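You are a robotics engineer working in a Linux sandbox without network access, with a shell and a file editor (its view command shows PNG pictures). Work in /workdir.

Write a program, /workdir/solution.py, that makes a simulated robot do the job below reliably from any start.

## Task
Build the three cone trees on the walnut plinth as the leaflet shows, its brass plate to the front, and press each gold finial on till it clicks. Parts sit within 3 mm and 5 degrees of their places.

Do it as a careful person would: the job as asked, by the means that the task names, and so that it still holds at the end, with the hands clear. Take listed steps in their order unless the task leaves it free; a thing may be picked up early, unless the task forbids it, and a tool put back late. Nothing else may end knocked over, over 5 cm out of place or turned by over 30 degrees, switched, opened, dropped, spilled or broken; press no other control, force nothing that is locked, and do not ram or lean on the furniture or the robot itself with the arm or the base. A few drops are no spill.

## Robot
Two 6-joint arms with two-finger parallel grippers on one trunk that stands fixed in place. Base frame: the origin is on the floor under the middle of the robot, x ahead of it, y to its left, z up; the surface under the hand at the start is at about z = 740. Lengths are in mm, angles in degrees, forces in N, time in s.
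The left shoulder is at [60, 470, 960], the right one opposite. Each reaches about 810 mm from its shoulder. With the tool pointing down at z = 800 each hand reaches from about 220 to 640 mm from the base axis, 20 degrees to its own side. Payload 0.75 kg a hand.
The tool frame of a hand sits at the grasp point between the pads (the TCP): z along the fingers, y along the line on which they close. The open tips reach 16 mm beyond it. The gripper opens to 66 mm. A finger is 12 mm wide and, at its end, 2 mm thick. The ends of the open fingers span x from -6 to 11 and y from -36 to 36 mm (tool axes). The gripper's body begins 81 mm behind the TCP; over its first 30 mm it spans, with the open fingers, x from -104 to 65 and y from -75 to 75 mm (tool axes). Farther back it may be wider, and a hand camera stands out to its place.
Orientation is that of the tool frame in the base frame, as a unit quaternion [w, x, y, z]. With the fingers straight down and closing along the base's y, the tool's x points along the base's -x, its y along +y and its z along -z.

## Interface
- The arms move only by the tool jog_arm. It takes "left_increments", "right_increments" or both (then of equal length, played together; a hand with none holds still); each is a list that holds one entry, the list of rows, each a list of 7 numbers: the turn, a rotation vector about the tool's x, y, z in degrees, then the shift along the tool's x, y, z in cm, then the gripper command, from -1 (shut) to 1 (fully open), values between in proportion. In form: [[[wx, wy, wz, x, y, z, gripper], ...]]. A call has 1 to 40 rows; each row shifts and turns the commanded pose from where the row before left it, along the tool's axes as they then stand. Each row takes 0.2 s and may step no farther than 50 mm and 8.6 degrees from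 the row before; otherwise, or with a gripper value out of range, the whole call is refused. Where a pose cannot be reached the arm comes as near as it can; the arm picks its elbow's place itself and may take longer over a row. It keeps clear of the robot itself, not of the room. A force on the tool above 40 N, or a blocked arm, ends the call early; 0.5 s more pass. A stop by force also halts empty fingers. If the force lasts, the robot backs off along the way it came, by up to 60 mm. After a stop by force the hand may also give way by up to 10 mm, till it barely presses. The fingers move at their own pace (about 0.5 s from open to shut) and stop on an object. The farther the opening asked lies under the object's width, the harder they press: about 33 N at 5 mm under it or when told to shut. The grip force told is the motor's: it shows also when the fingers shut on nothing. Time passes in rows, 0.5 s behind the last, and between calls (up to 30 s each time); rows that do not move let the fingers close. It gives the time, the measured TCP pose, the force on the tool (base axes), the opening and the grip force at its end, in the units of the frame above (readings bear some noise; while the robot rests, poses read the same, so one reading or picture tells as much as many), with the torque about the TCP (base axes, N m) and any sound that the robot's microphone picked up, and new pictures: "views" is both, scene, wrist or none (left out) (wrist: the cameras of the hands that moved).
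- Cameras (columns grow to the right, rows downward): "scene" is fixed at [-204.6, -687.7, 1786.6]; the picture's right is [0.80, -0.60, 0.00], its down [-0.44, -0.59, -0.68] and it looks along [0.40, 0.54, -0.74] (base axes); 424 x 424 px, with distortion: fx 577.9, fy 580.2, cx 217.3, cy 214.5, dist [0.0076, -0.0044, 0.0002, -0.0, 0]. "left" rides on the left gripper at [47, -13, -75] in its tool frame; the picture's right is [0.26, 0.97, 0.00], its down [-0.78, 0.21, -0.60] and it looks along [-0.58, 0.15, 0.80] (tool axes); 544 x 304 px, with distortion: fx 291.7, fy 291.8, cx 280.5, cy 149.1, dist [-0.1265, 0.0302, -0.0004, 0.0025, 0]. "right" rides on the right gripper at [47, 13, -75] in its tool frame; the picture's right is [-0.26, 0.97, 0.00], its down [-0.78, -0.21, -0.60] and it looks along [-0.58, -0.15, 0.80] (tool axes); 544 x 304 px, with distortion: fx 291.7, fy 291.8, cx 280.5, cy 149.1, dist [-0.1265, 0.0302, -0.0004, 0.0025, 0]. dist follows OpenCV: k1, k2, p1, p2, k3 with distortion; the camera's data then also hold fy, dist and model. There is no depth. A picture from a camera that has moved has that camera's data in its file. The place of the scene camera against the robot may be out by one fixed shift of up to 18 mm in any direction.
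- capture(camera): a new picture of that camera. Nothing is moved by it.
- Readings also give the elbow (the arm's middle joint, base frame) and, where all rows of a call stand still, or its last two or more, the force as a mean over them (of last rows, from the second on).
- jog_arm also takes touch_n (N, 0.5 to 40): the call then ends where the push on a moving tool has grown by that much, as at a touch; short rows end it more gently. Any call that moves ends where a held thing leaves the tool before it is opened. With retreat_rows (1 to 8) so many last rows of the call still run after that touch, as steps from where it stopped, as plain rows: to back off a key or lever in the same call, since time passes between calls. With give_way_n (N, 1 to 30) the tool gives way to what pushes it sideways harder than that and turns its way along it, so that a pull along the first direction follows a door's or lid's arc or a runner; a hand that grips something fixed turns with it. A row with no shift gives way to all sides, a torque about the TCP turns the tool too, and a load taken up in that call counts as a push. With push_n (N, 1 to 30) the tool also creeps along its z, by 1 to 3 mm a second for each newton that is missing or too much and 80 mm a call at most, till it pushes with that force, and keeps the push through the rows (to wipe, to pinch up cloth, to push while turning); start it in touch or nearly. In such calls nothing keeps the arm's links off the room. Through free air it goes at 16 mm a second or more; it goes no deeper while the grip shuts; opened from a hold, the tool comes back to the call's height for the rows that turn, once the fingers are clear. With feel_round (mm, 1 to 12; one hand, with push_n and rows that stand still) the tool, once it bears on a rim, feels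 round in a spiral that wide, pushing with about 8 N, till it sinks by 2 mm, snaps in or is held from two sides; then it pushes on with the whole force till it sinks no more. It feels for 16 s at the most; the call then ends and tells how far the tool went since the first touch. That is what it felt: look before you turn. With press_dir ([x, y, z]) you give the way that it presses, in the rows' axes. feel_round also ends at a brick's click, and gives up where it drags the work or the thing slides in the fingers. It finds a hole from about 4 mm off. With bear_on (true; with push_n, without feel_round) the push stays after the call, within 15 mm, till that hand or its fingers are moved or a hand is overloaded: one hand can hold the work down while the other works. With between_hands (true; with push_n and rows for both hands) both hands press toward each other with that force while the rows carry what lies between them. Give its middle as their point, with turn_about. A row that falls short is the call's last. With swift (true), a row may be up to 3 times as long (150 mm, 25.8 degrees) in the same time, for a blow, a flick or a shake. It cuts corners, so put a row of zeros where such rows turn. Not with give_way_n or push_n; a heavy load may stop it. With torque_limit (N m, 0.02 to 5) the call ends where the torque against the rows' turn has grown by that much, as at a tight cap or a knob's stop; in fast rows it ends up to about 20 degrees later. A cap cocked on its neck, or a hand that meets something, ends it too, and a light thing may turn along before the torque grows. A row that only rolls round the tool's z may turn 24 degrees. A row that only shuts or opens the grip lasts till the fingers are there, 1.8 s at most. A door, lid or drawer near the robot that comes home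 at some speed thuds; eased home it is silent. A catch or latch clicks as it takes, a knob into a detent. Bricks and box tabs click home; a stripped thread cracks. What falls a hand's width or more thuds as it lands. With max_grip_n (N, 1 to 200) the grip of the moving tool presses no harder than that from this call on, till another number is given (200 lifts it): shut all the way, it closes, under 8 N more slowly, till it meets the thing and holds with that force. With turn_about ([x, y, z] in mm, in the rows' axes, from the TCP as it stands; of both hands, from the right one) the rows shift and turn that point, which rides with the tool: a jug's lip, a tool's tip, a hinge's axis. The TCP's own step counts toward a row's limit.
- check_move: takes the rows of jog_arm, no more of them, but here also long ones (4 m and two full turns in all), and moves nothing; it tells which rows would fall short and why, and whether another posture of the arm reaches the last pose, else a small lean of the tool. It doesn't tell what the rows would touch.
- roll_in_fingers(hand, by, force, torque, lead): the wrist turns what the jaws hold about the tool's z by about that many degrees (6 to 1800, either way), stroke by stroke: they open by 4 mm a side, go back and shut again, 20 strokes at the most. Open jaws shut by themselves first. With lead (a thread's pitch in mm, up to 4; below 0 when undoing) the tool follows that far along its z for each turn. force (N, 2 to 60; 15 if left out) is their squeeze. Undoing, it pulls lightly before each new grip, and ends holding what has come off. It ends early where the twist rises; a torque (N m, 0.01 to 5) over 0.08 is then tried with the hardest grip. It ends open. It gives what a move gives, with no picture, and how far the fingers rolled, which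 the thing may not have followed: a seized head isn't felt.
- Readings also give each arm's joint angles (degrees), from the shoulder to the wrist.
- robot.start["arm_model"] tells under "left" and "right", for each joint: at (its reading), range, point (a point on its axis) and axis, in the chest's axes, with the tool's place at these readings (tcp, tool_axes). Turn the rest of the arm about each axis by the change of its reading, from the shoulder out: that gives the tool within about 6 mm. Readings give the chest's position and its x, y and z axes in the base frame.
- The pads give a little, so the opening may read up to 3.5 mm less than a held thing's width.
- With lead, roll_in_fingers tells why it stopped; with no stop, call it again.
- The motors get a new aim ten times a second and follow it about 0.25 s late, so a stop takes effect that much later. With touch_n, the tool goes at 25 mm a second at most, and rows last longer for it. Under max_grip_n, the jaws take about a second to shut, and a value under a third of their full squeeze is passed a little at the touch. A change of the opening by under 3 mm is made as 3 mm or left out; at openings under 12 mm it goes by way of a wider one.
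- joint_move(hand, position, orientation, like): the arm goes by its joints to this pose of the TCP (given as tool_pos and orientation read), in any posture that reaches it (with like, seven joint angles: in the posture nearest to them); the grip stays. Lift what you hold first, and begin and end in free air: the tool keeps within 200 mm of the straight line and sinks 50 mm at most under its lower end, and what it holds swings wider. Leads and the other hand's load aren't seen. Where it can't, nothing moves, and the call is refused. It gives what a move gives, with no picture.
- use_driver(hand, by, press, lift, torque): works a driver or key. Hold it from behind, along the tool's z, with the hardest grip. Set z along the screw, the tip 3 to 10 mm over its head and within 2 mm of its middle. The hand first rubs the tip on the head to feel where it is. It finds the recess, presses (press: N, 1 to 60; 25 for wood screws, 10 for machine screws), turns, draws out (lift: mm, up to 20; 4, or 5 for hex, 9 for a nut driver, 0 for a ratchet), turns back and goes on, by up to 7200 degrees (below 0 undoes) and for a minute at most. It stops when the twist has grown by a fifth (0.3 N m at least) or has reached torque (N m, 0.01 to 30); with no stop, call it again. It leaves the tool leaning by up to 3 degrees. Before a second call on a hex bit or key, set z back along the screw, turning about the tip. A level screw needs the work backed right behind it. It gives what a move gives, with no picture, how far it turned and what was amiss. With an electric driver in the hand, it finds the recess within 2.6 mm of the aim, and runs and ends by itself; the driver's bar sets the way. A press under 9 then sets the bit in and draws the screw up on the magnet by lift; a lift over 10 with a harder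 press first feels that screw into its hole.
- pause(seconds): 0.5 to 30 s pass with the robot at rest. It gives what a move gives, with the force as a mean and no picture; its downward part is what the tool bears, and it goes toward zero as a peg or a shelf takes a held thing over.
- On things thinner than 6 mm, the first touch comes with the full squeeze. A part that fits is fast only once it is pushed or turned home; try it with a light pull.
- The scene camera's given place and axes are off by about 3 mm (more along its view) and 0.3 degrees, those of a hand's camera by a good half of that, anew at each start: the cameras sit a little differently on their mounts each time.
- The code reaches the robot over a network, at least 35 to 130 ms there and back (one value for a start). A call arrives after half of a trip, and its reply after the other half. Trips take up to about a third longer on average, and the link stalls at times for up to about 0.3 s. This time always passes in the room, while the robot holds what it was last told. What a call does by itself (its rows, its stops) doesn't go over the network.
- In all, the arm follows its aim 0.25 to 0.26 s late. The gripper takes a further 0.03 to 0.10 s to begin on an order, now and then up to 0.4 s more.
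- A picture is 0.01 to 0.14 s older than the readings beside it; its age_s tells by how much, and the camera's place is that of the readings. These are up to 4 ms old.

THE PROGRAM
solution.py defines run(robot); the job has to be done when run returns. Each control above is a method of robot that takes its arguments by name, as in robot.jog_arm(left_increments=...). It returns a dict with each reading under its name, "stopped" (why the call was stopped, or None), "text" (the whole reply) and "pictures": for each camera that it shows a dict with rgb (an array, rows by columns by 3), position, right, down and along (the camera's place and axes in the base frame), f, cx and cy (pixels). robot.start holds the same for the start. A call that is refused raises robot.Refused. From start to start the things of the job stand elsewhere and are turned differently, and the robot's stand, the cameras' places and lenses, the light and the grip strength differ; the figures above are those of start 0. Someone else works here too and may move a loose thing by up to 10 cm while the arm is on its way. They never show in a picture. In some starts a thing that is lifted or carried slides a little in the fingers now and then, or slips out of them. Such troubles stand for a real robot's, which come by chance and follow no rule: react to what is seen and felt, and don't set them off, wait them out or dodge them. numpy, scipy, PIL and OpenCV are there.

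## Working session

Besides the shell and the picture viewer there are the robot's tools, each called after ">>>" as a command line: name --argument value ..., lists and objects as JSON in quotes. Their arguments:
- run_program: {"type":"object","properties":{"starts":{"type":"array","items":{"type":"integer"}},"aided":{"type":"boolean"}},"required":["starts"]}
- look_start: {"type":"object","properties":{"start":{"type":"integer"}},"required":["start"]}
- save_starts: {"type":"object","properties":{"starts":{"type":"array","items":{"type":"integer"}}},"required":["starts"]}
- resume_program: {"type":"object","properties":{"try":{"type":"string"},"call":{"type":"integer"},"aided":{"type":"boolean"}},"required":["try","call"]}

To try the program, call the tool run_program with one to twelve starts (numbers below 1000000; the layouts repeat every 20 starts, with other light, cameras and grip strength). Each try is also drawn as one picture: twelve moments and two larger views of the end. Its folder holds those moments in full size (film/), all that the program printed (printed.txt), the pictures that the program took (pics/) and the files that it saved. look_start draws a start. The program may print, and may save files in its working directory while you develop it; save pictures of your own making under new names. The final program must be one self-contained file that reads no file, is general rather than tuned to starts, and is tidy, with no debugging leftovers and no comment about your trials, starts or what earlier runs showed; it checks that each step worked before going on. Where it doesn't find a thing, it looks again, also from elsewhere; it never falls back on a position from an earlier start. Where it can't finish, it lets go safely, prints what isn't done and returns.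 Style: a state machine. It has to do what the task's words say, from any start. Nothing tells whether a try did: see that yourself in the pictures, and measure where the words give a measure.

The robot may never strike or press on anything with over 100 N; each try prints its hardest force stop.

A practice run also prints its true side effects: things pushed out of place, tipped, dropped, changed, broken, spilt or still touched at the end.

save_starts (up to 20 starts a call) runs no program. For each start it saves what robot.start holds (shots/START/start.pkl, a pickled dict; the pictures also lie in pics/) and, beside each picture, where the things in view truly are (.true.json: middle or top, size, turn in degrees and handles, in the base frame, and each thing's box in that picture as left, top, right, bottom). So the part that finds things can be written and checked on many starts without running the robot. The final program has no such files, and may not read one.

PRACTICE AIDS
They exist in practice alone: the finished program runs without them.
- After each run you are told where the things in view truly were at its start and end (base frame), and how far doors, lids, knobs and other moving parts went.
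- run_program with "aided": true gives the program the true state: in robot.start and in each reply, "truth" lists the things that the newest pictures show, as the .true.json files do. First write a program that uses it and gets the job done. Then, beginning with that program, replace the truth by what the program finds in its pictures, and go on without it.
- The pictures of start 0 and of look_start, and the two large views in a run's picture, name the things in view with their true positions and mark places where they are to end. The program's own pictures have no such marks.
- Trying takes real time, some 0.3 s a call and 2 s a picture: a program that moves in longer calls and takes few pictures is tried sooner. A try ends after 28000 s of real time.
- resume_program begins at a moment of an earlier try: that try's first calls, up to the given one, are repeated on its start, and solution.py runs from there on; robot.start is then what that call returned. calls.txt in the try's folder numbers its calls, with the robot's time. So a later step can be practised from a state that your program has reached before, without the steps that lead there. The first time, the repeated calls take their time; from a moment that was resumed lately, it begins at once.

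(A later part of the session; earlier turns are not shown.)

```bash
cd /workdir && ls && cat build.sh && wc -l src/*.py && cat src/70_job.py
```

```text
__pycache__
build.sh
dev
pics
resume.sh
runs
shots
solution.py
src
start0
tmp
tools_m.py
#!/bin/bash
cd /workdir; cat src/*.py > solution.py; [ "$1" = final ] || cat dev/wrap.py >> solution.py; python3 -m py_compile solution.py && python3 -m pyflakes solution.py 2>/dev/null | head
    96 src/10_geometry.py
    93 src/20_arm.py
    32 src/25_gripper.py
    92 src/30_view.py
    97 src/35_shape.py
   134 src/37_parts.py
   114 src/40_fit.py
    44 src/42_holes.py
   126 src/44_calibrate.py
   244 src/46_find.py
   172 src/50_hand.py
   270 src/55_scene.py
   119 src/60_plan.py
   108 src/65_hold.py
   526 src/70_job.py
  2267 total


# ----------------------------------------------------------------------------- the job

# Poses of the right hand (azimuth, lean, x, y, z); the left hand's are their mirror images.
PARK = (0, 0, 280, -480, 1070)
SURVEY = [(10, -10, 240, -470, 1040), (0, -20, 330, -310, 1070), (-70, -10, 480, -160, 1020),
          (20, -10, 220, -130, 1040), (60, 0, 280, -140, 1070), (60, -10, 310, -210, 1070),
          (90, -10, 300, -160, 1040), (120, -40, 350, -140, 1040), (120, 0, 460, -160, 1040),
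          (90, 0, 470, -500, 1070), (110, -20, 300, -500, 1020)]
SHOW, WATCH = (45, 35, 345, -20, 1020), (45, 35, 255, -70, 1095)
SURVEY_PLAY = np.array([25, 8, 45, 45, 20])
# Parts with much play are centred while they still hang free, and slide the last bit by themselves.
LET_GO_OVER_SEAT = {"cone": 1.5, "collar": 5.0}
RELAY_COST = 7.0
MOST_TROUBLES = 16
MOST_PRESSES = 3
MOST_TOURS = 3
MOST_NUDGES = 14
NUDGE_FROM = 2.0
TOLERANCE = 3.0
SIDES = ("right", "middle", "left")


def posture(kin, azimuth, lean, x, y, z):
    return kin.joints(attitude(kin.side * azimuth, lean), np.array([x, kin.side * y, z], float))


@dataclasses.dataclass
class Move:
    """A part's way: which hand takes it and how, and to which tree or resting pose it goes."""

    hand: Hand
    part: Part
    rot: np.ndarray
    opening: float
    tree: int = None
    rest: Pose = None
    near: np.ndarray = None
    views: list = None
    failures: int = 0
    at_tree: bool = False


class Job:
    """The state machine: each state is a method that returns the next."""

    def __init__(self, robot):
        self.hands = [Hand(robot, "left"), Hand(robot, "right")]
        self.scene = self.move = self.hold = None
        self.troubles = self.nudges = 0
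        self.relays = self.tours = 0  # Both count from the last change to a tree.
        self.askew = []
        self.presses = [0, 0, 0]
        self.rng = np.random.default_rng(0)

    def run(self):
        state = self.calibrate
        while state is not None:
            try:
                state = state()
            except Trouble as trouble:
                print("trouble:", trouble)
                self.troubles += 1
                state = self.recover if self.troubles <= MOST_TROUBLES + 4 else self.abandon if self.hold else None
        self.report()

    def report(self):
        """Prints what is not done."""
        trees = self.scene.trees if self.scene else [[], [], []]
        for tree, (side, parts) in enumerate(zip(SIDES, trees)):
            if len(parts) < len(LEAFLET):
                print(f"not done: the {side} tree lacks", ", ".join(step[tree].name for step in LEAFLET[len(parts):]))
            elif tree not in self.scene.clicked:
                print(f"not done: the {side} tree's finial has not clicked")
        for tree, part in self.scene.askew(TOLERANCE) if self.scene else []:
            print(f"not done: the {SIDES[tree]} tree's {part.kind.name} stands off its place")

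    # ------------------------------------------------------------------------- getting about

    def other(self, hand):
        return self.hands[hand is self.hands[0]]

    def obstacles(self, hand, parked=True):
        other = self.other(hand)
        q = posture(other.kin, *PARK) if parked else other.q
        return (self.scene.things() if self.scene else []) + ROBOT_BODY + arm_blocks(other.kin, q)

    def load_of(self, hand):
        return self.hold.load if self.hold and self.hold.hand is hand else None

    def space(self, hand):
        return Space(hand.kin, self.obstacles(hand, parked=False), hand.opening, self.load_of(hand))

    def look(self, hand):
        return self.hold.look() if self.load_of(hand) else hand.look()

    def go(self, hand, q):
        if np.abs(q - hand.q).max() < 2:
            return
        for margin in (20, 10, 4):
            corners = self.space(hand).route(hand.q, q, margin)
            if corners is not None:
                return hand.travel(corners)
        raise Trouble(f"no free way for the {hand.name} hand")

    def park(self, hand):
        self.go(hand, posture(hand.kin, *PARK))

    def tour(self, look):
        """What look gives at each hand's survey poses, which shift after a tour in vain."""
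        sights = []
        for hand in self.hands:
            self.park(hand)
        for hand in self.hands:
            for pose in SURVEY:
                shifts = self.rng.uniform(-1, 1, (8, 5)) * SURVEY_PLAY * min(self.tours, 1)
                options = [q for q in (posture(hand.kin, *(pose + shift)) for shift in shifts) if not np.isnan(q).any()]
                options = [q for q in options if self.space(hand).room(q[None])[0] > 24]
                if options:
                    self.go(hand, options[0])
                    sights.append((hand, look(hand)))
            self.park(hand)
        self.tours += 1
        return sights

    def look_round(self, hand, marks, near, ignoring):
        """Views of some marks from two sides, taken close to a posture."""
        views = []
        self.park(self.other(hand))
        for q in vantages(self.space(hand), hand.view.from_tool(), marks, near, ignoring + [self.scene.plinth], self.rng):
            self.go(hand, q)
            views.append(self.look(hand))
        return views

    def gauge(self, hold):
        """Has the other hand see from the side how a rod sits in the fingers: its foot may be out of its own hand's sight."""
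        hand, other = hold.hand, self.other(hold.hand)
        self.go(hand, posture(hand.kin, *SHOW))
        self.go(other, posture(other.kin, *WATCH))
        other.set_opening(FULL_OPENING)
        own, side = hand.look(), other.look()
        side.screens += own.screens
        pose, support = fit_pose(hold.kind.shape, hold.pose(), [own, side], (3, 3, 3, 4, 4, 0), hold.kind.grip)
        if support > LEAST_SUPPORT["rod"]:
            hold.gripped = pose.within(*own.tool)
        self.park(other)
        hold.look()

    def come_before(self, move):
        self.park(self.other(move.hand))
        place = grip_pose(self.scene, move.part, move.rot)[0]
        self.go(move.hand, move.hand.joints(move.rot, place - STAND_OFF * move.rot[:, 2]))
        move.hand.set_opening(move.opening)

    def close_on(self, move):
        """Comes down on a part and closes the fingers."""
        hand, part, rot = move.hand, move.part, move.rot
        place = grip_pose(self.scene, part, rot)[0]
        for up, back in ((0.7, 18), (1, 0), (0.4, 0), (0, 0)):
            hand.slide(rot, place + up * DESCENT * UP - back * rot[:, 2])
        hand.settle(rot, place, 2.0, 2)
        hand.set_opening(0, rest=5, max_grip_n=part.kind.force)
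        hold = Hold(hand, part)
        if not hold.firm():
            raise Trouble(f"the fingers missed the {part.kind.name}")
        return hold

    def let_go(self, move):
        """Opens the fingers and draws back."""
        move.hand.relax()
        move.hand.set_opening(move.part.kind.opening, rest=3)
        self.hold = None
        rot, pos = move.hand.pose()
        move.hand.slide(rot, pos - STAND_OFF * rot[:, 2], rest=1)

    # ------------------------------------------------------------------------- planning

    def hover(self, hand, load, seat, entry):
        """The tool's rotation for bringing a load into a pose, and the posture in which it hangs over the entry."""
        cost, rot = best_seating(hand.kin, self.obstacles(hand), load, seat, entry, least=0.5)
        if cost == np.inf:
            raise Trouble(f"no room to put the {load.kind.name} in its place")
        return rot, hand.joints(rot, entry + HOVER * UP - rot @ load.pose.foot)

    def resting_place(self, hand, load, lying, onward=lambda part: 0.0):
        """The best free pose on the board to leave a load in; onward gives the cost of going on from there."""
        board, kind, things = self.scene.board, load.kind, self.obstacles(hand)
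        least, best = np.inf, None
        for x, y, azimuth, drop in self.rng.uniform((-150, -330, 0, -20), (150, 330, 360, 9), (400 if lying else 150, 4)):
            drop = max(drop, 0)
            spot = board.middle + board.rot @ [x, y, 4 + drop]
            left = Part(kind, kind.lying(spot, azimuth) if lying else Pose(spot))
            if gaps(left.surface(), things).min() > 22:
                cost = best_seating(hand.kin, things, load, left.pose, left.pose.foot)[0] + 3 * drop
                cost += onward(left) if cost < least else 0
                if cost < least:
                    least, best = cost, left.pose
        if best is None:
            raise Trouble(f"no spot to put the {kind.name} down")
        return best

    def plan_move(self, parts, kinds):
        """The easiest of the moves that take loose parts to the trees, directly or by way of the board."""
        scene, ways = self.scene, list(itertools.product(self.hands, LEANS))

        def picks_of(part, numbers):
            return [best_pick(hand.kin, self.obstacles(hand), scene, part, lean) for hand, lean in (ways[i] for i in numbers)]

        def seat_cost(tree, hand, lean):
            things = [thing for thing in self.obstacles(hand) if thing not in parts]
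            cost = best_seating(hand.kin, things, planned_load(kinds[tree], lean), *scene.way_onto(tree))[0]
            return cost + abs(lean - LEANS[0]) / 12

        picks = {part: picks_of(part, range(len(ways))) for part in parts}
        pick_costs = {part: np.array([pick[0] for pick in picks[part]]) for part in parts}
        seat_costs = {tree: np.array([seat_cost(tree, *way) for way in ways]) for tree in kinds}
        pairs = [(part, tree) for part in parts for tree, kind in kinds.items()
                 if part.kind.name == kind.name and scene.threaded_on(part) in (None, tree)]
        direct = {(part, tree): (pick_costs[part] + seat_costs[tree]).min() for part, tree in pairs}
        relayed = {(part, tree): pick_costs[part].min() + seat_costs[tree].min() + RELAY_COST * 3 ** self.relays
                   + 50 * (part.kind.role == "rod" and part.stands()) for part, tree in pairs}
        costs = {pair: min(direct[pair], relayed[pair], 200) for pair in pairs}
        orders = itertools.permutations(parts + [None] * (len(kinds) - len(parts)))
        order = min(orders, key=lambda order: sum(costs.get(pair, 1000) for pair in zip(order, kinds)))
        part, tree = min(zip(order, kinds), key=lambda pair: costs.get(pair, 1000) - 100 * (
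            pair in costs and scene.threaded_on(pair[0]) is not None))
        if costs.get((part, tree), 200) == 200:
            raise Trouble(f"no {kinds[tree].role} can be reached")
        part.kind = kinds[tree]
        if direct[part, tree] <= relayed[part, tree]:
            way = (pick_costs[part] + seat_costs[tree]).argmin()
            return Move(ways[way][0], part, *picks[part][way][1:], tree=tree)
        lying = not part.stands() or part.kind.role == "rod"
        way, takers = pick_costs[part].argmin(), np.argsort(seat_costs[tree])[:8 if lying else 2]
        move = Move(ways[way][0], part, *picks[part][way][1:])
        move.rest = self.resting_place(move.hand, self.coming_load(move), lying, lambda left: min(
            pick[0] + seat_costs[tree][i] for i, pick in zip(takers, picks_of(left, takers))))
        self.relays += 1
        return move

    def coming_load(self, move):
        return Part(move.part.kind, move.part.pose.within(move.rot, grip_pose(self.scene, move.part, move.rot)[0]))

    def plan_press(self, tree):
        finial = self.scene.trees[tree][-1]
        ways = [best_press(hand.kin, self.obstacles(hand), finial) for hand in self.hands]
        way = np.argmin([cost for cost, _ in ways])
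        if ways[way][0] == np.inf:
            raise Trouble("a finial cannot be reached")
        return Move(self.hands[way], finial, ways[way][1], FULL_OPENING, tree=tree)

    def plan_nudge(self, tree, part):
        ways = list(itertools.product(self.hands, LEANS))
        picks = [best_pick(hand.kin, self.obstacles(hand), self.scene, part, lean) for hand, lean in ways]
        way = np.argmin([pick[0] + lean / 30 for pick, (_, lean) in zip(picks, ways)])
        if picks[way][0] == np.inf:
            raise Trouble(f"a {part.kind.name} cannot be reached")
        return Move(ways[way][0], part, *picks[way][1:], tree=tree)

    # ------------------------------------------------------------------------- states

    def calibrate(self):
        """Looks the table over, finds the arms' errors from those pictures, and then the parts."""
        pictures = self.tour(Hand.picture)
        for hand in self.hands:
            hand.fix_mount()
        for hand in self.hands:
            hand.kin.cal = CAL_START.copy()
        views = [HandView(picture, hand.kin, hand.opening) for hand, picture in pictures]
        holes = Calibration(views).solve()
        for (hand, _), view in zip(pictures, views):
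            hand.view = view
        self.scene = Scene(holes, Plan(views, *TABLE_AREA))
        return self.choose

    def survey(self):
        """Looks the table over again."""
        scene, move, held = self.scene, self.move, self.hold and self.hold.load
        plan = Plan([view for _, view in self.tour(self.look)], *TABLE_AREA)
        scene.see_trees(plan)
        scene.take_stock(plan, held)
        if held:
            return self.carry
        lost = move and move.at_tree and scene.missing(move.part.kind.role)
        return self.inspect if lost and self.tours < MOST_TOURS else self.choose

    def choose(self):
        """Picks the next move of the leaflet's present step."""
        scene, kinds = self.scene, self.scene.wanted()
        self.move = None
        for tree, parts in enumerate(scene.trees):
            if len(parts) == len(LEAFLET) and tree not in scene.clicked and self.presses[tree] < MOST_PRESSES:
                self.presses[tree] += 1
                self.move = self.plan_press(tree)
                return self.press
        if not kinds:
            return self.review
        role = next(iter(kinds.values())).role
        if role == "cone" and len(kinds) == 3 and not self.tours:
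            return self.survey  # The close fits may have shifted the plinth.
        parts = [part for part in scene.loose if part.kind.role == role]
        if len(parts) < len(kinds) and self.tours < (2 if parts else MOST_TOURS):
            raise Trouble(f"a {role} was not found")
        if not parts:
            return self.finish
        self.move = self.plan_move(parts, kinds)
        in_the_way = scene.threaded_on(self.move.part) is not None
        return self.approach if self.move.tree is None or in_the_way else self.sight

    def sight(self):
        """Measures the top of the tree from two sides, with the hand that is going to work there."""
        scene, move, hand, tree = self.scene, self.move, self.move.hand, self.move.tree
        seat, top = scene.way_onto(tree)
        move.near = self.hover(hand, self.load_of(hand) or self.coming_load(move), seat, top)[1]
        marks = top + np.vstack([[0, 0, 0], 11 * RING[::8]] + [[0, 0, 7], [0, 0, -12], [0, 0, -22]] * bool(scene.trees[tree]))
        move.views = self.look_round(hand, marks, move.near, scene.trees[tree])
        scene.see_top(tree, move.views)
        return self.mate if self.hold else self.approach

    def approach(self):
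        """Brings the hand before the part and measures it from there."""
        hand, part = self.move.hand, self.move.part
        self.come_before(self.move)
        spread = (2, 2, 0.5, 0.5, 0.5, 0) if part.stands() else (2, 2, 0.5, 1, 1, 4)
        pose, support = fit_pose(part.kind.shape, part.pose, [hand.look()], spread, part.kind.grip)
        if support < LEAST_SUPPORT[part.kind.role]:
            raise Trouble(f"the {part.kind.name} is no longer where it was")
        part.pose = pose
        return self.grasp

    def grasp(self):
        """Takes the part and lifts it."""
        scene, part, hold = self.scene, self.move.part, self.close_on(self.move)
        scene.loose.remove(part)
        self.hold, foot, tree = hold, hold.pose().foot, scene.threaded_on(part)
        if tree is not None:
            hold.rise(max(scene.way_onto(tree)[1][2] + HOVER, foot[2] + 10))
        elif part.kind.role == "rod" and part.stands():
            hold.rise(foot[2] + LIFT)
        else:
            hold.move(foot + LIFT * UP, step=8.0)
        return self.carry

    def carry(self):
        """Sees how the part sits in the fingers."""
        move, hold, before = self.move, self.hold, self.hold.gripped
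        hold.look()
        if not hold.firm():
            raise Trouble(f"the {hold.kind.name} has slipped")
        if hold.kind.role == "rod" and (move.failures or hold.gripped is not before):
            self.gauge(hold)
        return self.leave if move.tree is None else self.mate if move.views else self.sight

    def mate(self):
        """Threads the part onto its tree and lowers it."""
        scene, hold, hand, tree = self.scene, self.hold, self.hold.hand, self.move.tree
        role = hold.kind.role
        hold.rot, q = self.hover(hand, hold.load, *scene.way_onto(tree))
        self.go(hand, q)
        self.move.at_tree, hand.clicked = True, False
        view = hold.check()
        if role == "finial":
            scene.see_top(tree, self.move.views + [view])
        seat, entry = scene.way_onto(tree)
        end = seat.foot + LET_GO_OVER_SEAT.get(role, 0) * UP
        if role in LET_GO_OVER_SEAT:
            start = entry + 5 * UP
            hold.move(start)
        else:
            start = hold.enter(entry)
        if role in ("spool", "disc"):
            start = hold.enter(entry - TENON_LENGTH * UP)
        if role == "finial":
            hold.sink(start, start - 3 * UP, 2.5, 2)
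        elif hold.set_down(start, end) > (12 if role == "rod" else 5):
            raise Trouble(f"the {hold.kind.name} did not go all the way down")
        if role in LET_GO_OVER_SEAT:
            hold.centre(end)
        return self.release

    def leave(self):
        """Puts the part down on the board, or a rod back into the rack."""
        hold, rest = self.hold, self.move.rest
        slot = hold.kind.role == "rod" and rest.axis[2] > 0.7
        entry = rest.foot + 25 * slot * UP
        hold.rot, q = self.hover(hold.hand, hold.load, rest, entry)
        self.go(hold.hand, q)
        hold.check(rest.axis)
        hold.set_down(hold.enter(entry) if slot else entry + HOVER * UP, rest.foot)
        return self.release

    def release(self):
        """Lets the part go."""
        move = self.move
        self.let_go(move)
        if move.tree is not None:
            return self.inspect
        self.scene.loose.append(Part(move.part.kind, move.rest))
        return self.choose

    def inspect(self):
        """Looks whether the part sits on its tree as it should; in doubt also from other sides."""
        scene, move, hand, tree, kind = self.scene, self.move, self.move.hand, self.move.tree, self.move.part.kind
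        loose = [part for part in scene.loose if part is not move.part]
        supposed = [Part(kind, pose) for pose in scene.places_on(tree, kind)]
        scene.loose, views = loose + supposed, [hand.look()]
        part = scene.see_placed(tree, kind, views)
        if not (part and scene.sits(tree, part, views)):
            middle = (part or supposed[0]).pose.at(kind.grip)
            marks = middle + np.vstack([[0, 0, 0], kind.width / 2 * RING[::8], 35 * UP * (kind.role == "cone")])
            views += self.look_round(hand, marks, move.near, scene.trees[tree] + supposed)
            part = scene.see_placed(tree, kind, views)
        scene.loose = loose
        if part is None:
            raise Trouble(f"the {kind.name} is not on its tree")
        if not scene.sits(tree, part, views):
            scene.loose.append(part)
            self.troubles += 1
            return self.choose if self.troubles <= MOST_TROUBLES else self.finish
        scene.trees[tree].append(part)
        if kind.role == "finial" and hand.clicked:
            scene.clicked.add(tree)
        self.relays = self.tours = 0
        return self.choose

    def press(self):
        """Presses a finial home with the palm."""
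        scene, move, hand, finial, rot = self.scene, self.move, self.move.hand, self.move.part, self.move.rot
        self.park(self.other(hand))
        move.near = hand.joints(rot, press_pose(finial, rot) - PRESS_STAND_OFF * rot[:, 2])
        self.go(hand, move.near)
        hand.set_opening(move.opening)
        scene.loose.append(scene.trees[move.tree].pop())
        move.at_tree, hand.clicked = True, False
        finial.pose, support = fit_pose(FINIAL, finial.pose, [hand.look()], (2.5, 2.5, 1, 1, 1, 0), BALL)
        if support > LEAST_SUPPORT["finial"]:
            place = press_pose(finial, rot)
            upright = place + (scene.holes[move.tree] - finial.middle()) * [1, 1, 0]
            for above in (18, 13, 8):
                hand.slide(rot, place + above * UP)
            hand.slide(rot, (place + upright) / 2 + 3 * UP)
            hand.bear_down(rot, upright, PALM)
            hand.slide(rot, upright + 14 * UP, step=4.0)
            hand.slide(rot, place - PRESS_STAND_OFF * rot[:, 2], rest=1)
        return self.inspect

    def review(self):
        """Has the finished trees surveyed, and what stands off its hole straightened, till nothing does."""
        if not self.tours:
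            return self.survey
        self.askew = self.scene.askew(NUDGE_FROM)
        return self.straighten if self.askew and self.nudges < MOST_NUDGES else self.finish

    def straighten(self):
        """Takes hold of a cone or finial on its tree and brings it right over the hole."""
        tree, part = self.askew.pop(0)
        self.nudges, self.tours = self.nudges + 1, 0
        self.move = self.plan_nudge(tree, part)
        self.come_before(self.move)
        hold = self.close_on(self.move)
        hold.centre(self.scene.holes[tree] * [1, 1, 0] + (hold.pose().foot[2] + 1) * UP)
        self.let_go(self.move)
        return self.straighten if self.askew else self.review

    def back_off(self, hand):
        """Takes a hand straight out of where it works: up if it holds a part, else open and backward."""
        hand.send([], rest=3)
        if self.hold and not self.hold.firm():
            self.hold = None
        if self.hold is None:
            hand.set_opening(self.move.opening, rest=3)
        rot, pos = hand.pose()
        close = self.space(hand).room(hand.q[None])[0] < 12
        if close and self.hold:
            self.hold.rot, foot = rot, self.hold.pose().foot
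            tree = self.scene.threaded_on(Part(self.hold.kind, self.hold.pose()))
            clear = BOARD_TOP + LIFT if tree is None else self.scene.way_onto(tree)[1][2] + HOVER
            self.hold.rise(max(clear, foot[2] + 5))
        elif close:
            hand.slide(rot, pos - STAND_OFF * rot[:, 2])
        rot, pos = hand.pose()
        shifts = np.array([up * UP - back * rot[:, 2] for up in (110, 70) for back in (0, 40, 80)])
        _, gap = self.space(hand).along(rot, pos + np.linspace(0.25, 1, 4)[:, None] * shifts[:, None])
        if pos[2] < 900 and gap.max() > 8 and self.hold is None:
            hand.slide(rot, pos + shifts[np.argmax(gap > 8)], step=20.0)

    def recover(self):
        """Gets clear after a trouble, and then tries again, puts the part down or looks about."""
        move, last = self.move, self.troubles > MOST_TROUBLES
        if self.hold and move.at_tree and move.hand.clicked:
            return self.release
        if move:
            self.back_off(move.hand)
            move.failures, move.views = move.failures + 1, None
        if self.hold and (last or move.failures > 2):
            part, rod = move.part, self.hold.kind.role == "rod"
            if rod and part.stands() and self.scene.threaded_on(part) is None:
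                move.rest = part.pose
            else:
                move.rest = self.resting_place(move.hand, self.hold.load, rod or not part.stands())
            move.tree, move.at_tree = None, False
            return self.carry
        if last:
            return self.finish
        if self.hold and move.failures == 1:
            return self.carry
        return self.survey if self.scene else self.calibrate

    def abandon(self):
        """Lowers a part that could not be put anywhere till it bears on something, and lets it go there."""
        hold, hand = self.hold, self.hold.hand
        height = self.space(hand).measure(hand.q[None])[1][0] - TABLE_TOP
        self.hold, hold.rot, foot = None, hand.pose()[0], hold.pose().foot
        with contextlib.suppress(Trouble):
            hold.sink(foot, foot - height * UP, 8, 2)
        self.let_go(self.move)
        return self.finish

    def finish(self):
        for hand in self.hands:
            self.park(hand)


def run(robot):
    Job(robot).run()
```

```bash
cd /workdir && cat src/50_hand.py
```

```text
# ----------------------------------------------------------------------------- moving a hand

FRICTION = np.array([0.17, 0.37, 0.42, 0.16, 0.25, 0.18])
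STIFFNESS = np.radians([43.0, 265.0, 227.0, 10.0, 37.0, 10.4])
# How far the joints give under the arm's weight when the upper arm, and when the forearm, is level.
DROOP = np.array([[0, 1.08, 0, 0, 0, 0], [0, 0.80, 0.37, 0, 0, 0]])
FULL_OPENING = 66.0
SLIDE = 3.0
PUSHES = (11, 17, 22, 26, 29)


class Hand:
    """Moves one arm. Each command leads the joints by the angles that weight and friction take up."""

    def __init__(self, robot, name):
        self.robot, self.name = robot, name
        self.kin = Kinematics(1 if name == "right" else -1)
        self.grip = 1.0
        self.lead = self.sense = self.sliding = np.zeros(6)
        self.clicked = False
        self.mounts = []
        self.view = None
        self.read(robot.start)

    def read(self, reply):
        self.reply = reply
        w, x, y, z = reply[self.name + "_orientation"]
        self.told = Rotation.from_quat([x, y, z, w]).as_matrix(), np.array(reply[self.name + "_tool_pos"], float)
        self.q = self.kin.read_joints(*self.told)
        if np.isnan(self.q).any():
            self.q = np.delete(np.array(reply[self.name + "_joint angles"], float), 2)
        self.opening = float(reply[self.name + "_opening"])
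        self.heard = "".join(line for line in reply["text"].splitlines() if line.startswith("heard"))
        self.clicked |= "snap" in self.heard or "click" in self.heard

    def pose(self):
        return self.kin.pose(self.q)

    def picture(self):
        """A new picture; each also tells once more how the camera is given to sit on the tool."""
        picture = self.robot.capture(camera=self.name)["pictures"][self.name]
        view, (rot, pos) = View(picture), self.told
        self.mounts.append((rot.T @ view.rot, (view.eye - pos) @ rot))
        return picture

    def fix_mount(self):
        rots, places = zip(*self.mounts)
        self.kin.mount = Rotation.from_matrix(rots).mean().as_matrix(), np.mean(places, 0)

    def look(self):
        self.view = HandView(self.picture(), self.kin, self.opening)
        self.q = self.view.q
        return self.view

    def friction(self, q):
        """The shoulder's friction grows with the arm's reach."""
        reach = np.linalg.norm((self.kin.chain(q)[1] - self.kin.shoulder)[:2])
        return FRICTION + np.array([0, 0.00163 * reach, 0, 0, 0, 0])

    def rows_to(self, aims):
        """The rows that lead from the last command through some sets of joint angles."""
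        track = [self.q + self.lead]
        for aim in aims:
            rot, pos = self.kin.read_pose(np.array([track[-1], aim]))
            size = max(np.linalg.norm(pos[1] - pos[0]) / 42, np.linalg.norm(turn_of(rot[0].T @ rot[1])) / 7.5)
            track += list(np.linspace(track[-1], aim, int(size) + 2)[1:])
        track = np.array(track)
        slopes = np.column_stack([track[:, 1] + UPPER_BEND, track[:, 1] + track[:, 2]])
        rot, pos = self.kin.read_pose(track - np.sin(np.radians(slopes)) @ DROOP)
        return [[*turn_of(rot[i].T @ rot[i + 1]), *((pos[i + 1] - pos[i]) @ rot[i] / 10), self.grip]
                for i in range(len(track) - 1)]

    def send(self, aims, rest=0, **options):
        """Commands the joint angles in turn, and then so many rows of rest."""
        rows = np.array(self.rows_to(aims) + [[0, 0, 0, 0, 0, 0, self.grip]] * rest, float).tolist()
        before, command = self.q, aims[-1] if len(aims) else self.q + self.lead
        for i in range(0, len(rows), 40):
            try:
                self.read(self.robot.jog_arm(**{self.name + "_increments": [rows[i:i + 40]]}, views="none", **options))
            except self.robot.Refused as refusal:
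                raise Trouble(f"a move was refused: {refusal}") from refusal
            stop = self.reply["stopped"] or "out of reach" * ("out of reach" in self.reply["text"])
            if stop:
                self.lead = self.sliding = np.zeros(6)
                raise Trouble(f"the {self.name} arm stopped early: {stop}")
        self.lead = command - self.q
        self.sliding = self.sense * (self.sense * (self.q - before) * JOINT_LEVERS > SLIDE)

    def make_up(self, share, expected=0.0):
        """Has the next commands make up for a share of the joints' lag that friction doesn't explain."""
        lag, friction = self.lead - expected, self.friction(self.q)
        explained = np.where(self.sliding != 0, self.sliding * friction, np.clip(lag, -friction, friction))
        self.lead = self.lead - share * (lag - explained)
        return share * (lag - explained)

    def aims_for(self, track):
        """The commands under which the joints follow a track of joint angles."""
        ways = np.diff(np.vstack([self.q, track]), axis=0) * JOINT_LEVERS
        senses = np.clip(ways * len(track) / 0.3, -1, 1)
        self.sense = np.trunc(senses[-1])
        return [q + sense * self.friction(q) for q, sense in zip(track, senses)]

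    def joints(self, rot, pos):
        q = self.kin.joints(rot, pos)
        if np.isnan(q).any():
            raise Trouble(f"a place is out of the {self.name} arm's reach")
        return q

    def slide(self, rot, pos, step=12.0, free=True, **options):
        """Moves the tool along the straight way to a true pose; free tells that it meets nothing."""
        rot0, pos0 = self.pose()
        swing, length = turn_of(rot @ rot0.T), np.linalg.norm(pos - pos0)
        count = int(max(length / step, np.linalg.norm(swing) / 4)) + 1
        t = np.arange(1, count + 1)[:, None] / count
        self.send(self.aims_for(self.joints(turn(t * swing) @ rot0, pos0 + t * (pos - pos0))), **options)
        if free:
            self.make_up(0.45 if length < 30 else 0.8)

    def settle(self, rot, pos, within, tries):
        """Corrects till the tool is at the pose."""
        for _ in range(tries):
            if np.linalg.norm(self.pose()[1] - pos) < within:
                break
            self.slide(rot, pos)

    def pushing(self, rot, pos, contact, force):
        """The command under which a point of the tool pushes down with that force, in that pose."""
        q = self.joints(rot, pos)
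        rots, places = self.kin.pose(q + 0.01 * np.vstack([np.zeros(6), np.eye(6)]))
        heights = (places + rots @ contact)[:, 2] / 1000
        torques = force * (heights[0] - heights[1:]) / np.radians(0.01)
        return q + np.sign(self.joints(rot, pos - UP) - q) * self.friction(q) + torques / STIFFNESS

    def push(self, rot, pos, contact, forces):
        """Goes through some forces, a row for each, at the height at which the tool is."""
        self.send([self.pushing(rot, pos * [1, 1, 0] + self.pose()[1] * UP, contact, force) for force in forces])

    def bear_down(self, rot, pos, contact):
        """Gives short pushes at a place, each harder than the last, till something is heard or the tool slides off."""
        self.push(rot, pos, contact, [1, 2])
        for force in PUSHES:
            now, place = self.pose()
            stray = place + now @ contact - pos - rot @ contact
            if self.clicked or self.heard or stray[2] < -10 or np.linalg.norm(stray[:2]) > 8:
                break
            self.push(rot, pos, contact, force * np.array([0.35, 0.7, 1, 1, 0.4, 0]))
        self.relax()

    def relax(self):
        """Stops pushing on whatever the tool touches."""
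        count = int(np.linalg.norm(self.lead * JOINT_LEVERS) / 8) + 1
        self.send(np.linspace(self.q + self.lead, self.q, count + 1)[1:])

    def travel(self, corners):
        """Runs along straight lines in joint space, slowly at both ends."""
        corners = np.vstack([self.q, corners])
        fine = np.vstack([np.linspace(a, b, 60, endpoint=False) for a, b in zip(corners, corners[1:])] + [corners[-1]])
        rot, pos = self.kin.read_pose(fine)
        swing = np.linalg.norm(turn_of(np.swapaxes(rot[:-1], 1, 2) @ rot[1:]), axis=1)
        steps = np.maximum(np.linalg.norm(np.diff(pos, axis=0), axis=1), 5 * swing) + 1e-6
        done = np.cumsum(steps) - steps / 2
        speed = np.minimum(32, 10 + 0.4 * np.minimum(done, steps.sum() - done))
        clock = np.concatenate([[0], np.cumsum(steps / speed)])
        ticks = np.linspace(0, clock[-1], int(clock[-1]) + 2)[1:]
        self.send(self.aims_for(np.column_stack([np.interp(ticks, clock, angles) for angles in fine.T])), rest=1)
        self.make_up(1.0)

    def set_opening(self, width, rest=2, **options):
        self.grip = float(np.clip(2 * width / FULL_OPENING - 1, -1, 1))
        self.send([], rest, **options)
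```

```bash
cd /workdir && cat src/55_scene.py src/65_hold.py
```

```text
# ----------------------------------------------------------------------------- the work place

ROBOT_BODY = [Block((0, 0, 810), (352, 1400, 50)), Block((60, 470, 900), (130, 130, 220)),
              Block((60, -470, 900), (130, 130, 220))]


# How far the rod's tip stands out of a cone that is right down, and how high other parts may sit.
PROTRUSION = 12.5
MOST_HEIGHT = {"rod": 4.0, "spool": 4.0, "disc": 4.0, "cone": 1.6, "collar": 6.0, "finial": 8.0}


def measured(shape, guess, views, spread):
    """The pose of a shape that has to be there, pivoted at its top."""
    pose, support = fit_pose(shape, guess, views, spread, shape.height)
    if support < 0.3:
        raise Trouble("the tree was not seen")
    return pose


def tenon_in(cone, views):
    """The pose of the rod's tip that stands out of a cone, and how well the pictures bear it out."""
    guess = Pose(cone.top() + (PROTRUSION - TENON_LENGTH) * UP)
    return fit_pose(TENON, guess, views, (0.9, 0.9, 1.5, 0.5, 0.5, 0), TENON_LENGTH)


def collar_on(cone, views):
    """The pose of a collar on a cone, by the step in whiteness at its upper rim; None if there is none."""
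    heights = np.arange(-54.0, -8)
    points = cone.top() + (10.5 - cone.kind.taper * heights)[:, None, None] * RING + heights[:, None, None] * UP
    whites, counts = np.zeros(len(heights)), np.zeros(len(heights))
    for view in views:
        seen = view.sees(points) & (RING @ unit((view.eye - cone.top()) * [1, 1, 0]) > 0.5)
        whites += (sample(view.light, view.project(points)).min(-1) * seen).sum(1)
        counts += seen.sum(1)
    whites, counts = (np.convolve(sums, np.ones(10), "valid") for sums in (whites, counts))
    bands, enough = whites / np.maximum(counts, 1), counts > 30
    steps = (bands[:-10] - bands[10:]) * enough[:-10] * enough[10:]
    rim = steps.argmax()
    return Pose(cone.top() + (heights[rim + 10] - COLLAR.height) * UP) if steps[rim] > 0.6 * (bands[rim] + 0.01) else None


class Scene:
    """What is known of the table: the plinth with its trees, the loose parts and what else stands there."""

    def __init__(self, holes, plan):
        self.trees = [[], [], []]
        self.clicked = set()
        self.place_plinth(np.array(holes[:3]) * [1, 1, 0] + PLINTH_TOP * UP)
        self.take_stock(plan)

    def place_plinth(self, holes):
        self.holes, across = holes, unit(holes[2] - holes[0])
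        self.plinth = Block(holes[1] - 14 * UP, (98, 328, 28), np.column_stack([np.cross(across, UP), across, UP]))
        for hole, parts in zip(holes, self.trees):
            for part in parts:
                part.pose = Pose(hole + part.kind.seat * UP)

    def see_trees(self, plan):
        """Measures the plinth afresh and, on finished trees, the parts that have play."""
        self.place_plinth(find_plinth(plan, self.plinth))
        for parts in [] if self.wanted() else self.trees:
            for part in parts[3], parts[5]:
                views = nearest_views(plan.views, part.pose.at(part.kind.grip), 8)
                part.pose = measured(part.kind.shape, part.pose, views, (2.2, 2.2, 0.5, 0.2, 0.2, 0))

    def askew(self, limit):
        """The parts, with their trees, that stand farther than that off their holes."""
        return [(tree, part) for tree, parts in enumerate(self.trees) for part in parts
                if np.linalg.norm((part.middle() - self.holes[tree])[:2]) > limit]

    def things(self):
        return [self.plinth, self.rack, self.leaflet] + self.loose + [part for tree in self.trees for part in tree]

    def floor_at(self, points):
        """The height of the table, board or plinth under some points."""
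        over_board, over_plinth = (block.beyond(points)[..., :2].max(-1) < 0 for block in (self.board, self.plinth))
        return np.where(over_plinth, PLINTH_TOP, np.where(over_board, BOARD_TOP, TABLE_TOP))

    def step(self):
        """The leaflet's step that is under way."""
        return min(len(parts) for parts in self.trees)

    def wanted(self):
        """The kinds that this step still calls for, by their trees."""
        step = self.step()
        return {tree: LEAFLET[step][tree] for tree, parts in enumerate(self.trees) if len(parts) == step < len(LEAFLET)}

    def missing(self, role, held=None):
        """The kinds of that role whose parts are not held, built in or known to lie somewhere."""
        kinds = [kind for step in LEAFLET for kind in step if kind.role == role]
        for part in self.things() + [held]:
            same = [kind for kind in kinds if isinstance(part, Part) and kind.name == part.kind.name]
            if same:
                kinds.remove(same[0])
        return kinds

    def take_stock(self, plan, held=None):
        """Finds the loose parts afresh."""
        self.board = find_board(plan)
        self.rack = find_rack(plan, self.plinth)
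        self.leaflet = find_leaflet(plan, self.rack)
        self.loose = []
        self.loose += find_rods(plan, self.rack, self.missing("rod", held))
        for role in ("cone", "spool", "disc", "collar", "finial"):
            kinds = self.missing(role, held)
            for name in dict.fromkeys(kind.name for kind in kinds):
                same = [kind for kind in kinds if kind.name == name]
                self.loose += find_upright(plan, same[0], self.board, self.things(), len(same))
        for role in ("cone", "rod", "spool", "disc", "collar", "finial"):
            for kind in self.missing(role, held):
                self.loose += find_fallen(plan, kind, self.things())

    def way_onto(self, tree):
        """The pose in which a tree's next part belongs, and where its foot meets the tree on the way down."""
        hole, parts = self.holes[tree], self.trees[tree]
        return Pose(hole + LEAFLET[len(parts)][tree].seat * UP), parts[0].top() if parts else hole

    def threaded_on(self, part):
        """The tree that a loose part hangs or stands on, or None."""
        offsets = part.pose.foot - self.holes
        trees = np.flatnonzero(np.hypot(offsets[:, 0], offsets[:, 1]) < 12)
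        return int(trees[0]) if len(trees) and part.stands() else None

    def see_top(self, tree, views):
        """Measures, in close views, where the next part meets a tree: its hole, or its rod's tip."""
        parts, spread = self.trees[tree], (2.5, 2.5, 0.8, 0.8, 0.8, 0)
        if not parts:
            self.holes[tree] = measured(HOLE, Pose(self.holes[tree]), views, spread[:3] + (0, 0, 0)).foot
            return
        rod = parts[0]
        if len(parts) > 3:
            cone = parts[3]
            cone.pose = measured(cone.kind.shape, cone.pose, views, spread)
            tenon, support = tenon_in(cone, views)
            top = tenon.at(TENON_LENGTH) if support > 0.3 else cone.top() + PROTRUSION * UP
        else:
            guess = Pose(rod.top() - ROD_TOP.height * rod.pose.axis, rod.pose.axis)
            top = measured(ROD_TOP, guess, views, spread).at(ROD_TOP.height)
        aside = (top - self.holes[tree]) * [1, 1, 0]
        self.holes[tree] += unit(aside) * max(np.linalg.norm(aside) - 4.5, 0)
        axis = unit(top - self.holes[tree] + 11 * UP)
        rod.pose = Pose(top - rod.kind.shape.height * axis, axis)

    def places_on(self, tree, kind):
        """The poses in which a part may have come to rest on a tree: in its place, or caught on the rod's shoulder."""
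        seat, entry = self.way_onto(tree)
        return [seat] + [Pose(entry - TENON_LENGTH * UP)] * (kind.role in ("spool", "disc"))

    def see_placed(self, tree, kind, views):
        """The part of that kind, if close views show it on a tree."""
        if kind.role == "collar":
            pose = collar_on(self.trees[tree][3], views)
            return pose and Part(kind, pose)
        spread, pivot = ((1, 1, 1, 1, 1, 0), 11) if kind.role == "rod" else ((2, 2, 2.5, 2, 2, 0), kind.grip)
        for guess in self.places_on(tree, kind):
            pose, support = fit_pose(kind.shape, guess, views, spread, pivot)
            if support > 0.33:
                return Part(kind, pose)
        return None

    def sits(self, tree, part, views):
        """Whether a part that was seen on a tree is right down and upright."""
        role = part.kind.role
        height = part.pose.foot[2] - self.way_onto(tree)[0].foot[2]
        if role == "cone":
            tenon, support = tenon_in(part, views)
            height = part.top()[2] + PROTRUSION - tenon.at(TENON_LENGTH)[2] if support > 0.35 else height - 2
        return height < MOST_HEIGHT[role] and angle_between(part.pose.axis, UP) < (12 if role == "finial" else 6)


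def gaps(points, things):
    """The distance of points from the nearest of some things, up to FAR."""
    flat = points.reshape(-1, 3)
    x, y, z = np.ascontiguousarray(flat.T)
    gap = np.full(len(flat), FAR)
    for thing in things:
        low, high = thing.bounds()
        near = np.flatnonzero((z < high[2] + FAR) & (y > low[1] - FAR) & (y < high[1] + FAR))
        near = near[(x[near] > low[0] - FAR) & (x[near] < high[0] + FAR)]
        if len(near):
            gap[near] = np.minimum(gap[near], thing.distance(flat[near]))
    return gap.reshape(points.shape[:-1])


def arm_blocks(kin, q):
    """Boxes round an arm's hand and forearm."""
    elbow, wrist, fore, _ = kin.chain(q)
    rot, pos = kin.pose(q)
    return [Block(pos + rot @ [-22, 0, -115], (180, 150, 264), rot), Block((elbow + wrist) / 2, (100, 100, 400), fore)]


class Space:
    """How much room one hand has among the things, at a given opening and with its load."""

    def __init__(self, kin, things, opening, load=None):
        self.kin, self.things = kin, things
        self.fingers, self.body = gripper_points(round(opening), kin.side)
        if load is not None:
            self.fingers = np.vstack([self.fingers, load.surface()])

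    def measure(self, q):
        """For each posture the least gap to any thing, and the lowest point of fingers and load."""
        rot, pos = self.kin.pose(q)
        elbow, wrist, _, _ = self.kin.chain(q)
        fingers, body = (points @ np.swapaxes(rot, 1, 2) + pos[:, None] for points in (self.fingers, self.body))
        forearm = wrist[:, None] + np.linspace(0, 0.8, 7)[:, None] * (elbow - wrist)[:, None]
        forearm = (forearm[:, :, None] + 45 * np.vstack([np.eye(3), -np.eye(3)])).reshape(len(q), -1, 3)
        gap = gaps(np.concatenate([fingers, body, forearm], 1), self.things).min(1)
        return np.minimum(gap, body[..., 2].min(1) - BOARD_TOP), fingers[..., 2].min(1)

    def room(self, q):
        gap, lowest = self.measure(q)
        return np.minimum(gap, lowest - BOARD_TOP)

    def along(self, rots, places, floor=BOARD_TOP + 1):
        """For ways of tool poses (way, pose), the joint angles and each way's least gap; -1 if barred."""
        q = self.kin.joints(rots, places)
        fine = ((q > JOINT_LOW + 3) & (q < JOINT_HIGH - 3)).all((1, 2))
        least = np.full(len(q), -1.0)
        if fine.any():
            gap, lowest = (v.reshape(-1, q.shape[1]).min(1) for v in self.measure(q[fine].reshape(-1, 6)))
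            least[fine] = np.where(lowest > floor, gap, -1)
        return q, least

    def route(self, start, goal, margin):
        """Corners of a free way in joint space, or None."""
        ends = np.array([start, goal])
        rots, places = self.kin.pose(ends)
        slack = np.minimum(self.room(ends), margin) - 1.5
        nodes = [ends, self.high_postures()]
        for rot, pos in zip(rots, places):
            inward = unit((self.kin.shoulder - pos) * [1, 1, 0])
            shifts = [up * UP + back * way for up in (0, 50, 110, 190, 270) for way in (-rot[:, 2], inward)
                      for back in (0, 60, 140)]
            nodes.append(self.kin.joints(rot, pos + np.unique(shifts, axis=0)))
        nodes = np.vstack(nodes)
        nodes = np.vstack([ends, nodes[2:][~np.isnan(nodes[2:]).any(1)]])

        def free(q):
            reach = np.linalg.norm(self.kin.pose(q)[1][:, None] - places, axis=-1)
            return self.room(q) >= np.minimum((slack + 0.1 * reach).min(1), margin)

        nodes = nodes[free(nodes) | (np.arange(len(nodes)) < 2)]
        cost = np.linalg.norm((nodes[:, None] - nodes) * JOINT_LEVERS, axis=-1) + 25
        checked = set()
        for _ in range(250):
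            before = dijkstra(cost, indices=1, return_predecessors=True)[1]
            if before[0] < 0:
                return None
            path = [0]
            while path[-1] != 1:
                path.append(before[path[-1]])
            for a, b in zip(path, path[1:]):
                if (a, b) not in checked:
                    t = np.linspace(0, 1, int(cost[a, b] / 12) + 2)[1:-1, None]
                    if not free(nodes[a] + t * (nodes[b] - nodes[a])).all():
                        cost[a, b] = cost[b, a] = 0
                        break
                    checked.add((a, b))
            else:
                return nodes[path[1:]]
        return None

    def high_postures(self):
        azimuth, lean, x, y, z = np.random.default_rng(0).uniform(
            (-30, -10, 230, -480, 1000), (100, 50, 500, 60, 1150), (90, 5)).T
        side = self.kin.side
        return self.kin.joints(attitude(side * azimuth, lean), np.column_stack([x, side * y, z]))


# ----------------------------------------------------------------------------- a part in the hand

IN_HAND = (0.8, 0.7, 0.8, 0.4, 0.8, 0.4)
SLID = (4.0, 0.7, 4.0, 1.0, 6.0, 1.0)
# Offsets to try at a mouth: along the camera's line of sight, which it judges worst, and across it.
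PECKS = [(0, 0), (1.4, 0), (-1.4, 0), (0, 1.3), (0, -1.3), (2.9, 0), (-2.9, 0)]


class Hold:
    """A part in a hand's fingers; its moves are those of the part's foot."""

    def __init__(self, hand, part):
        self.hand, self.kind = hand, part.kind
        self.rot, pos = hand.pose()
        pose = part.pose.within(self.rot, pos)
        axis = unit(pose.axis * [1, 0, 1])
        self.gripped = Pose(pose.at(self.kind.grip) * [1, 0, 1] - self.kind.grip * axis, axis)
        self.load = Part(self.kind, self.gripped)

    def look(self):
        """A picture, in which the part's place in the fingers is measured anew."""
        view = self.hand.look()
        shape, views, pivot = self.kind.shape, [view.from_tool()], self.kind.grip
        pose, support = fit_pose(shape, self.gripped, views, IN_HAND, pivot)
        swings = (0,) if support > 0.38 else (0, -15, 15, -30, 30, -45, 45)
        guesses = [self.gripped.stepped(np.array([0, 0, 0, 0, swing, 0.0]), pivot) for swing in swings]
        slid, better = max((fit_pose(shape, guess, views, SLID, pivot) for guess in guesses), key=lambda fit: fit[1])
        if better > max(support + 0.12, 0.35):
            pose = self.gripped = slid
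        self.load.pose = pose
        self.hand.view = view.past(Solid(self.load.surface()), *view.tool)
        return self.hand.view

    def firm(self):
        """Whether the fingers' opening tells that the part is between them."""
        return abs(self.hand.opening - self.kind.width) < 4.8

    def pose(self):
        return self.load.pose.moved(*self.hand.pose())

    def check(self, axis=UP):
        """Looks at the part, and aims the tool so that the part's axis is the given one."""
        view = self.look()
        now = self.rot @ self.load.pose.axis
        tilt = angle_between(now, axis)
        if not self.firm() or tilt > (3 if self.kind.role == "rod" else 12):
            raise Trouble(f"the {self.kind.name} has slid in the fingers")
        if tilt > 0.7:
            self.rot = turn(tilt * unit(np.cross(now, axis))) @ self.rot
        return view

    def tool_place(self, foot):
        return foot - self.rot @ self.load.pose.foot

    def move(self, foot, **options):
        self.hand.slide(self.rot, self.tool_place(foot), **options)

    def rise(self, height):
        """Draws the part straight up till its foot is at that height."""
        foot = self.pose().foot
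        for z in np.linspace(foot[2], height, max(int((height - foot[2]) / 10), 0) + 2)[1:]:
            self.move(foot * [1, 1, 0] + z * UP, step=5.0)

    def sink(self, start, end, step, patience):
        """Works the foot down a line to its end; False once it makes no headway so many times."""
        aim = lowest = self.pose().foot[2]
        stalls, strain = 0, np.zeros(6)
        while lowest > end[2] and stalls < patience:
            urge = 2.0 * max(stalls - 1, 0)
            aim = max(aim - step, lowest - max(step, 6) - urge, end[2] - 3.5 - urge)
            foot = end + (start - end) * np.clip((aim - end[2]) / (start[2] - end[2]), 0, 1)
            self.move(foot * [1, 1, 0] + aim * UP, step=5.0, free=False)
            height = self.pose().foot[2]
            reached, wanted = (self.hand.joints(self.rot, self.tool_place(foot * [1, 1, 0] + z * UP)) for z in (height, aim))
            made_up = self.hand.make_up(0.45, (wanted - reached) * np.clip(1 - (lowest - height) / step, 0, 1))
            stalls = stalls + (height > aim + 3) if height > lowest - 0.8 else 0
            strain = strain + made_up if stalls else np.zeros(6)
            lowest = min(lowest, height)
        self.hand.lead = self.hand.lead + strain
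        return lowest <= end[2]

    def enter(self, mouth):
        """Pecks about a mouth till the foot passes it; gives the place at which it did."""
        for along, across in PECKS:
            spot = mouth + along * np.cross(self.rot[:, 1], UP) + across * self.rot[:, 1] * [1, 1, 0]
            for above in (8, 5, 2.5):
                self.move(spot + above * UP)
            if self.sink(spot, spot - 4 * UP, 2.5, 3):
                return spot - 4 * UP
            self.move(spot + 5 * UP, free=False)
            self.check()
        raise Trouble(f"the {self.kind.name} did not go on")

    def set_down(self, start, seat):
        """Lowers the part till it is on its seat or bears on something; gives its height over the seat."""
        near = seat + (start - seat) * min(0.9, 8 / (start[2] - seat[2]))
        if self.sink(start, near, 8, 5):
            self.sink(near, seat + UP, 2.5, 2)
        return self.pose().foot[2] - seat[2]

    def centre(self, foot):
        """Corrects till the foot hangs just at a place."""
        for _ in range(12):
            if np.linalg.norm((self.pose().foot - foot) * [1, 1, 0.3]) < 0.7:
                break
            self.move(foot)
```

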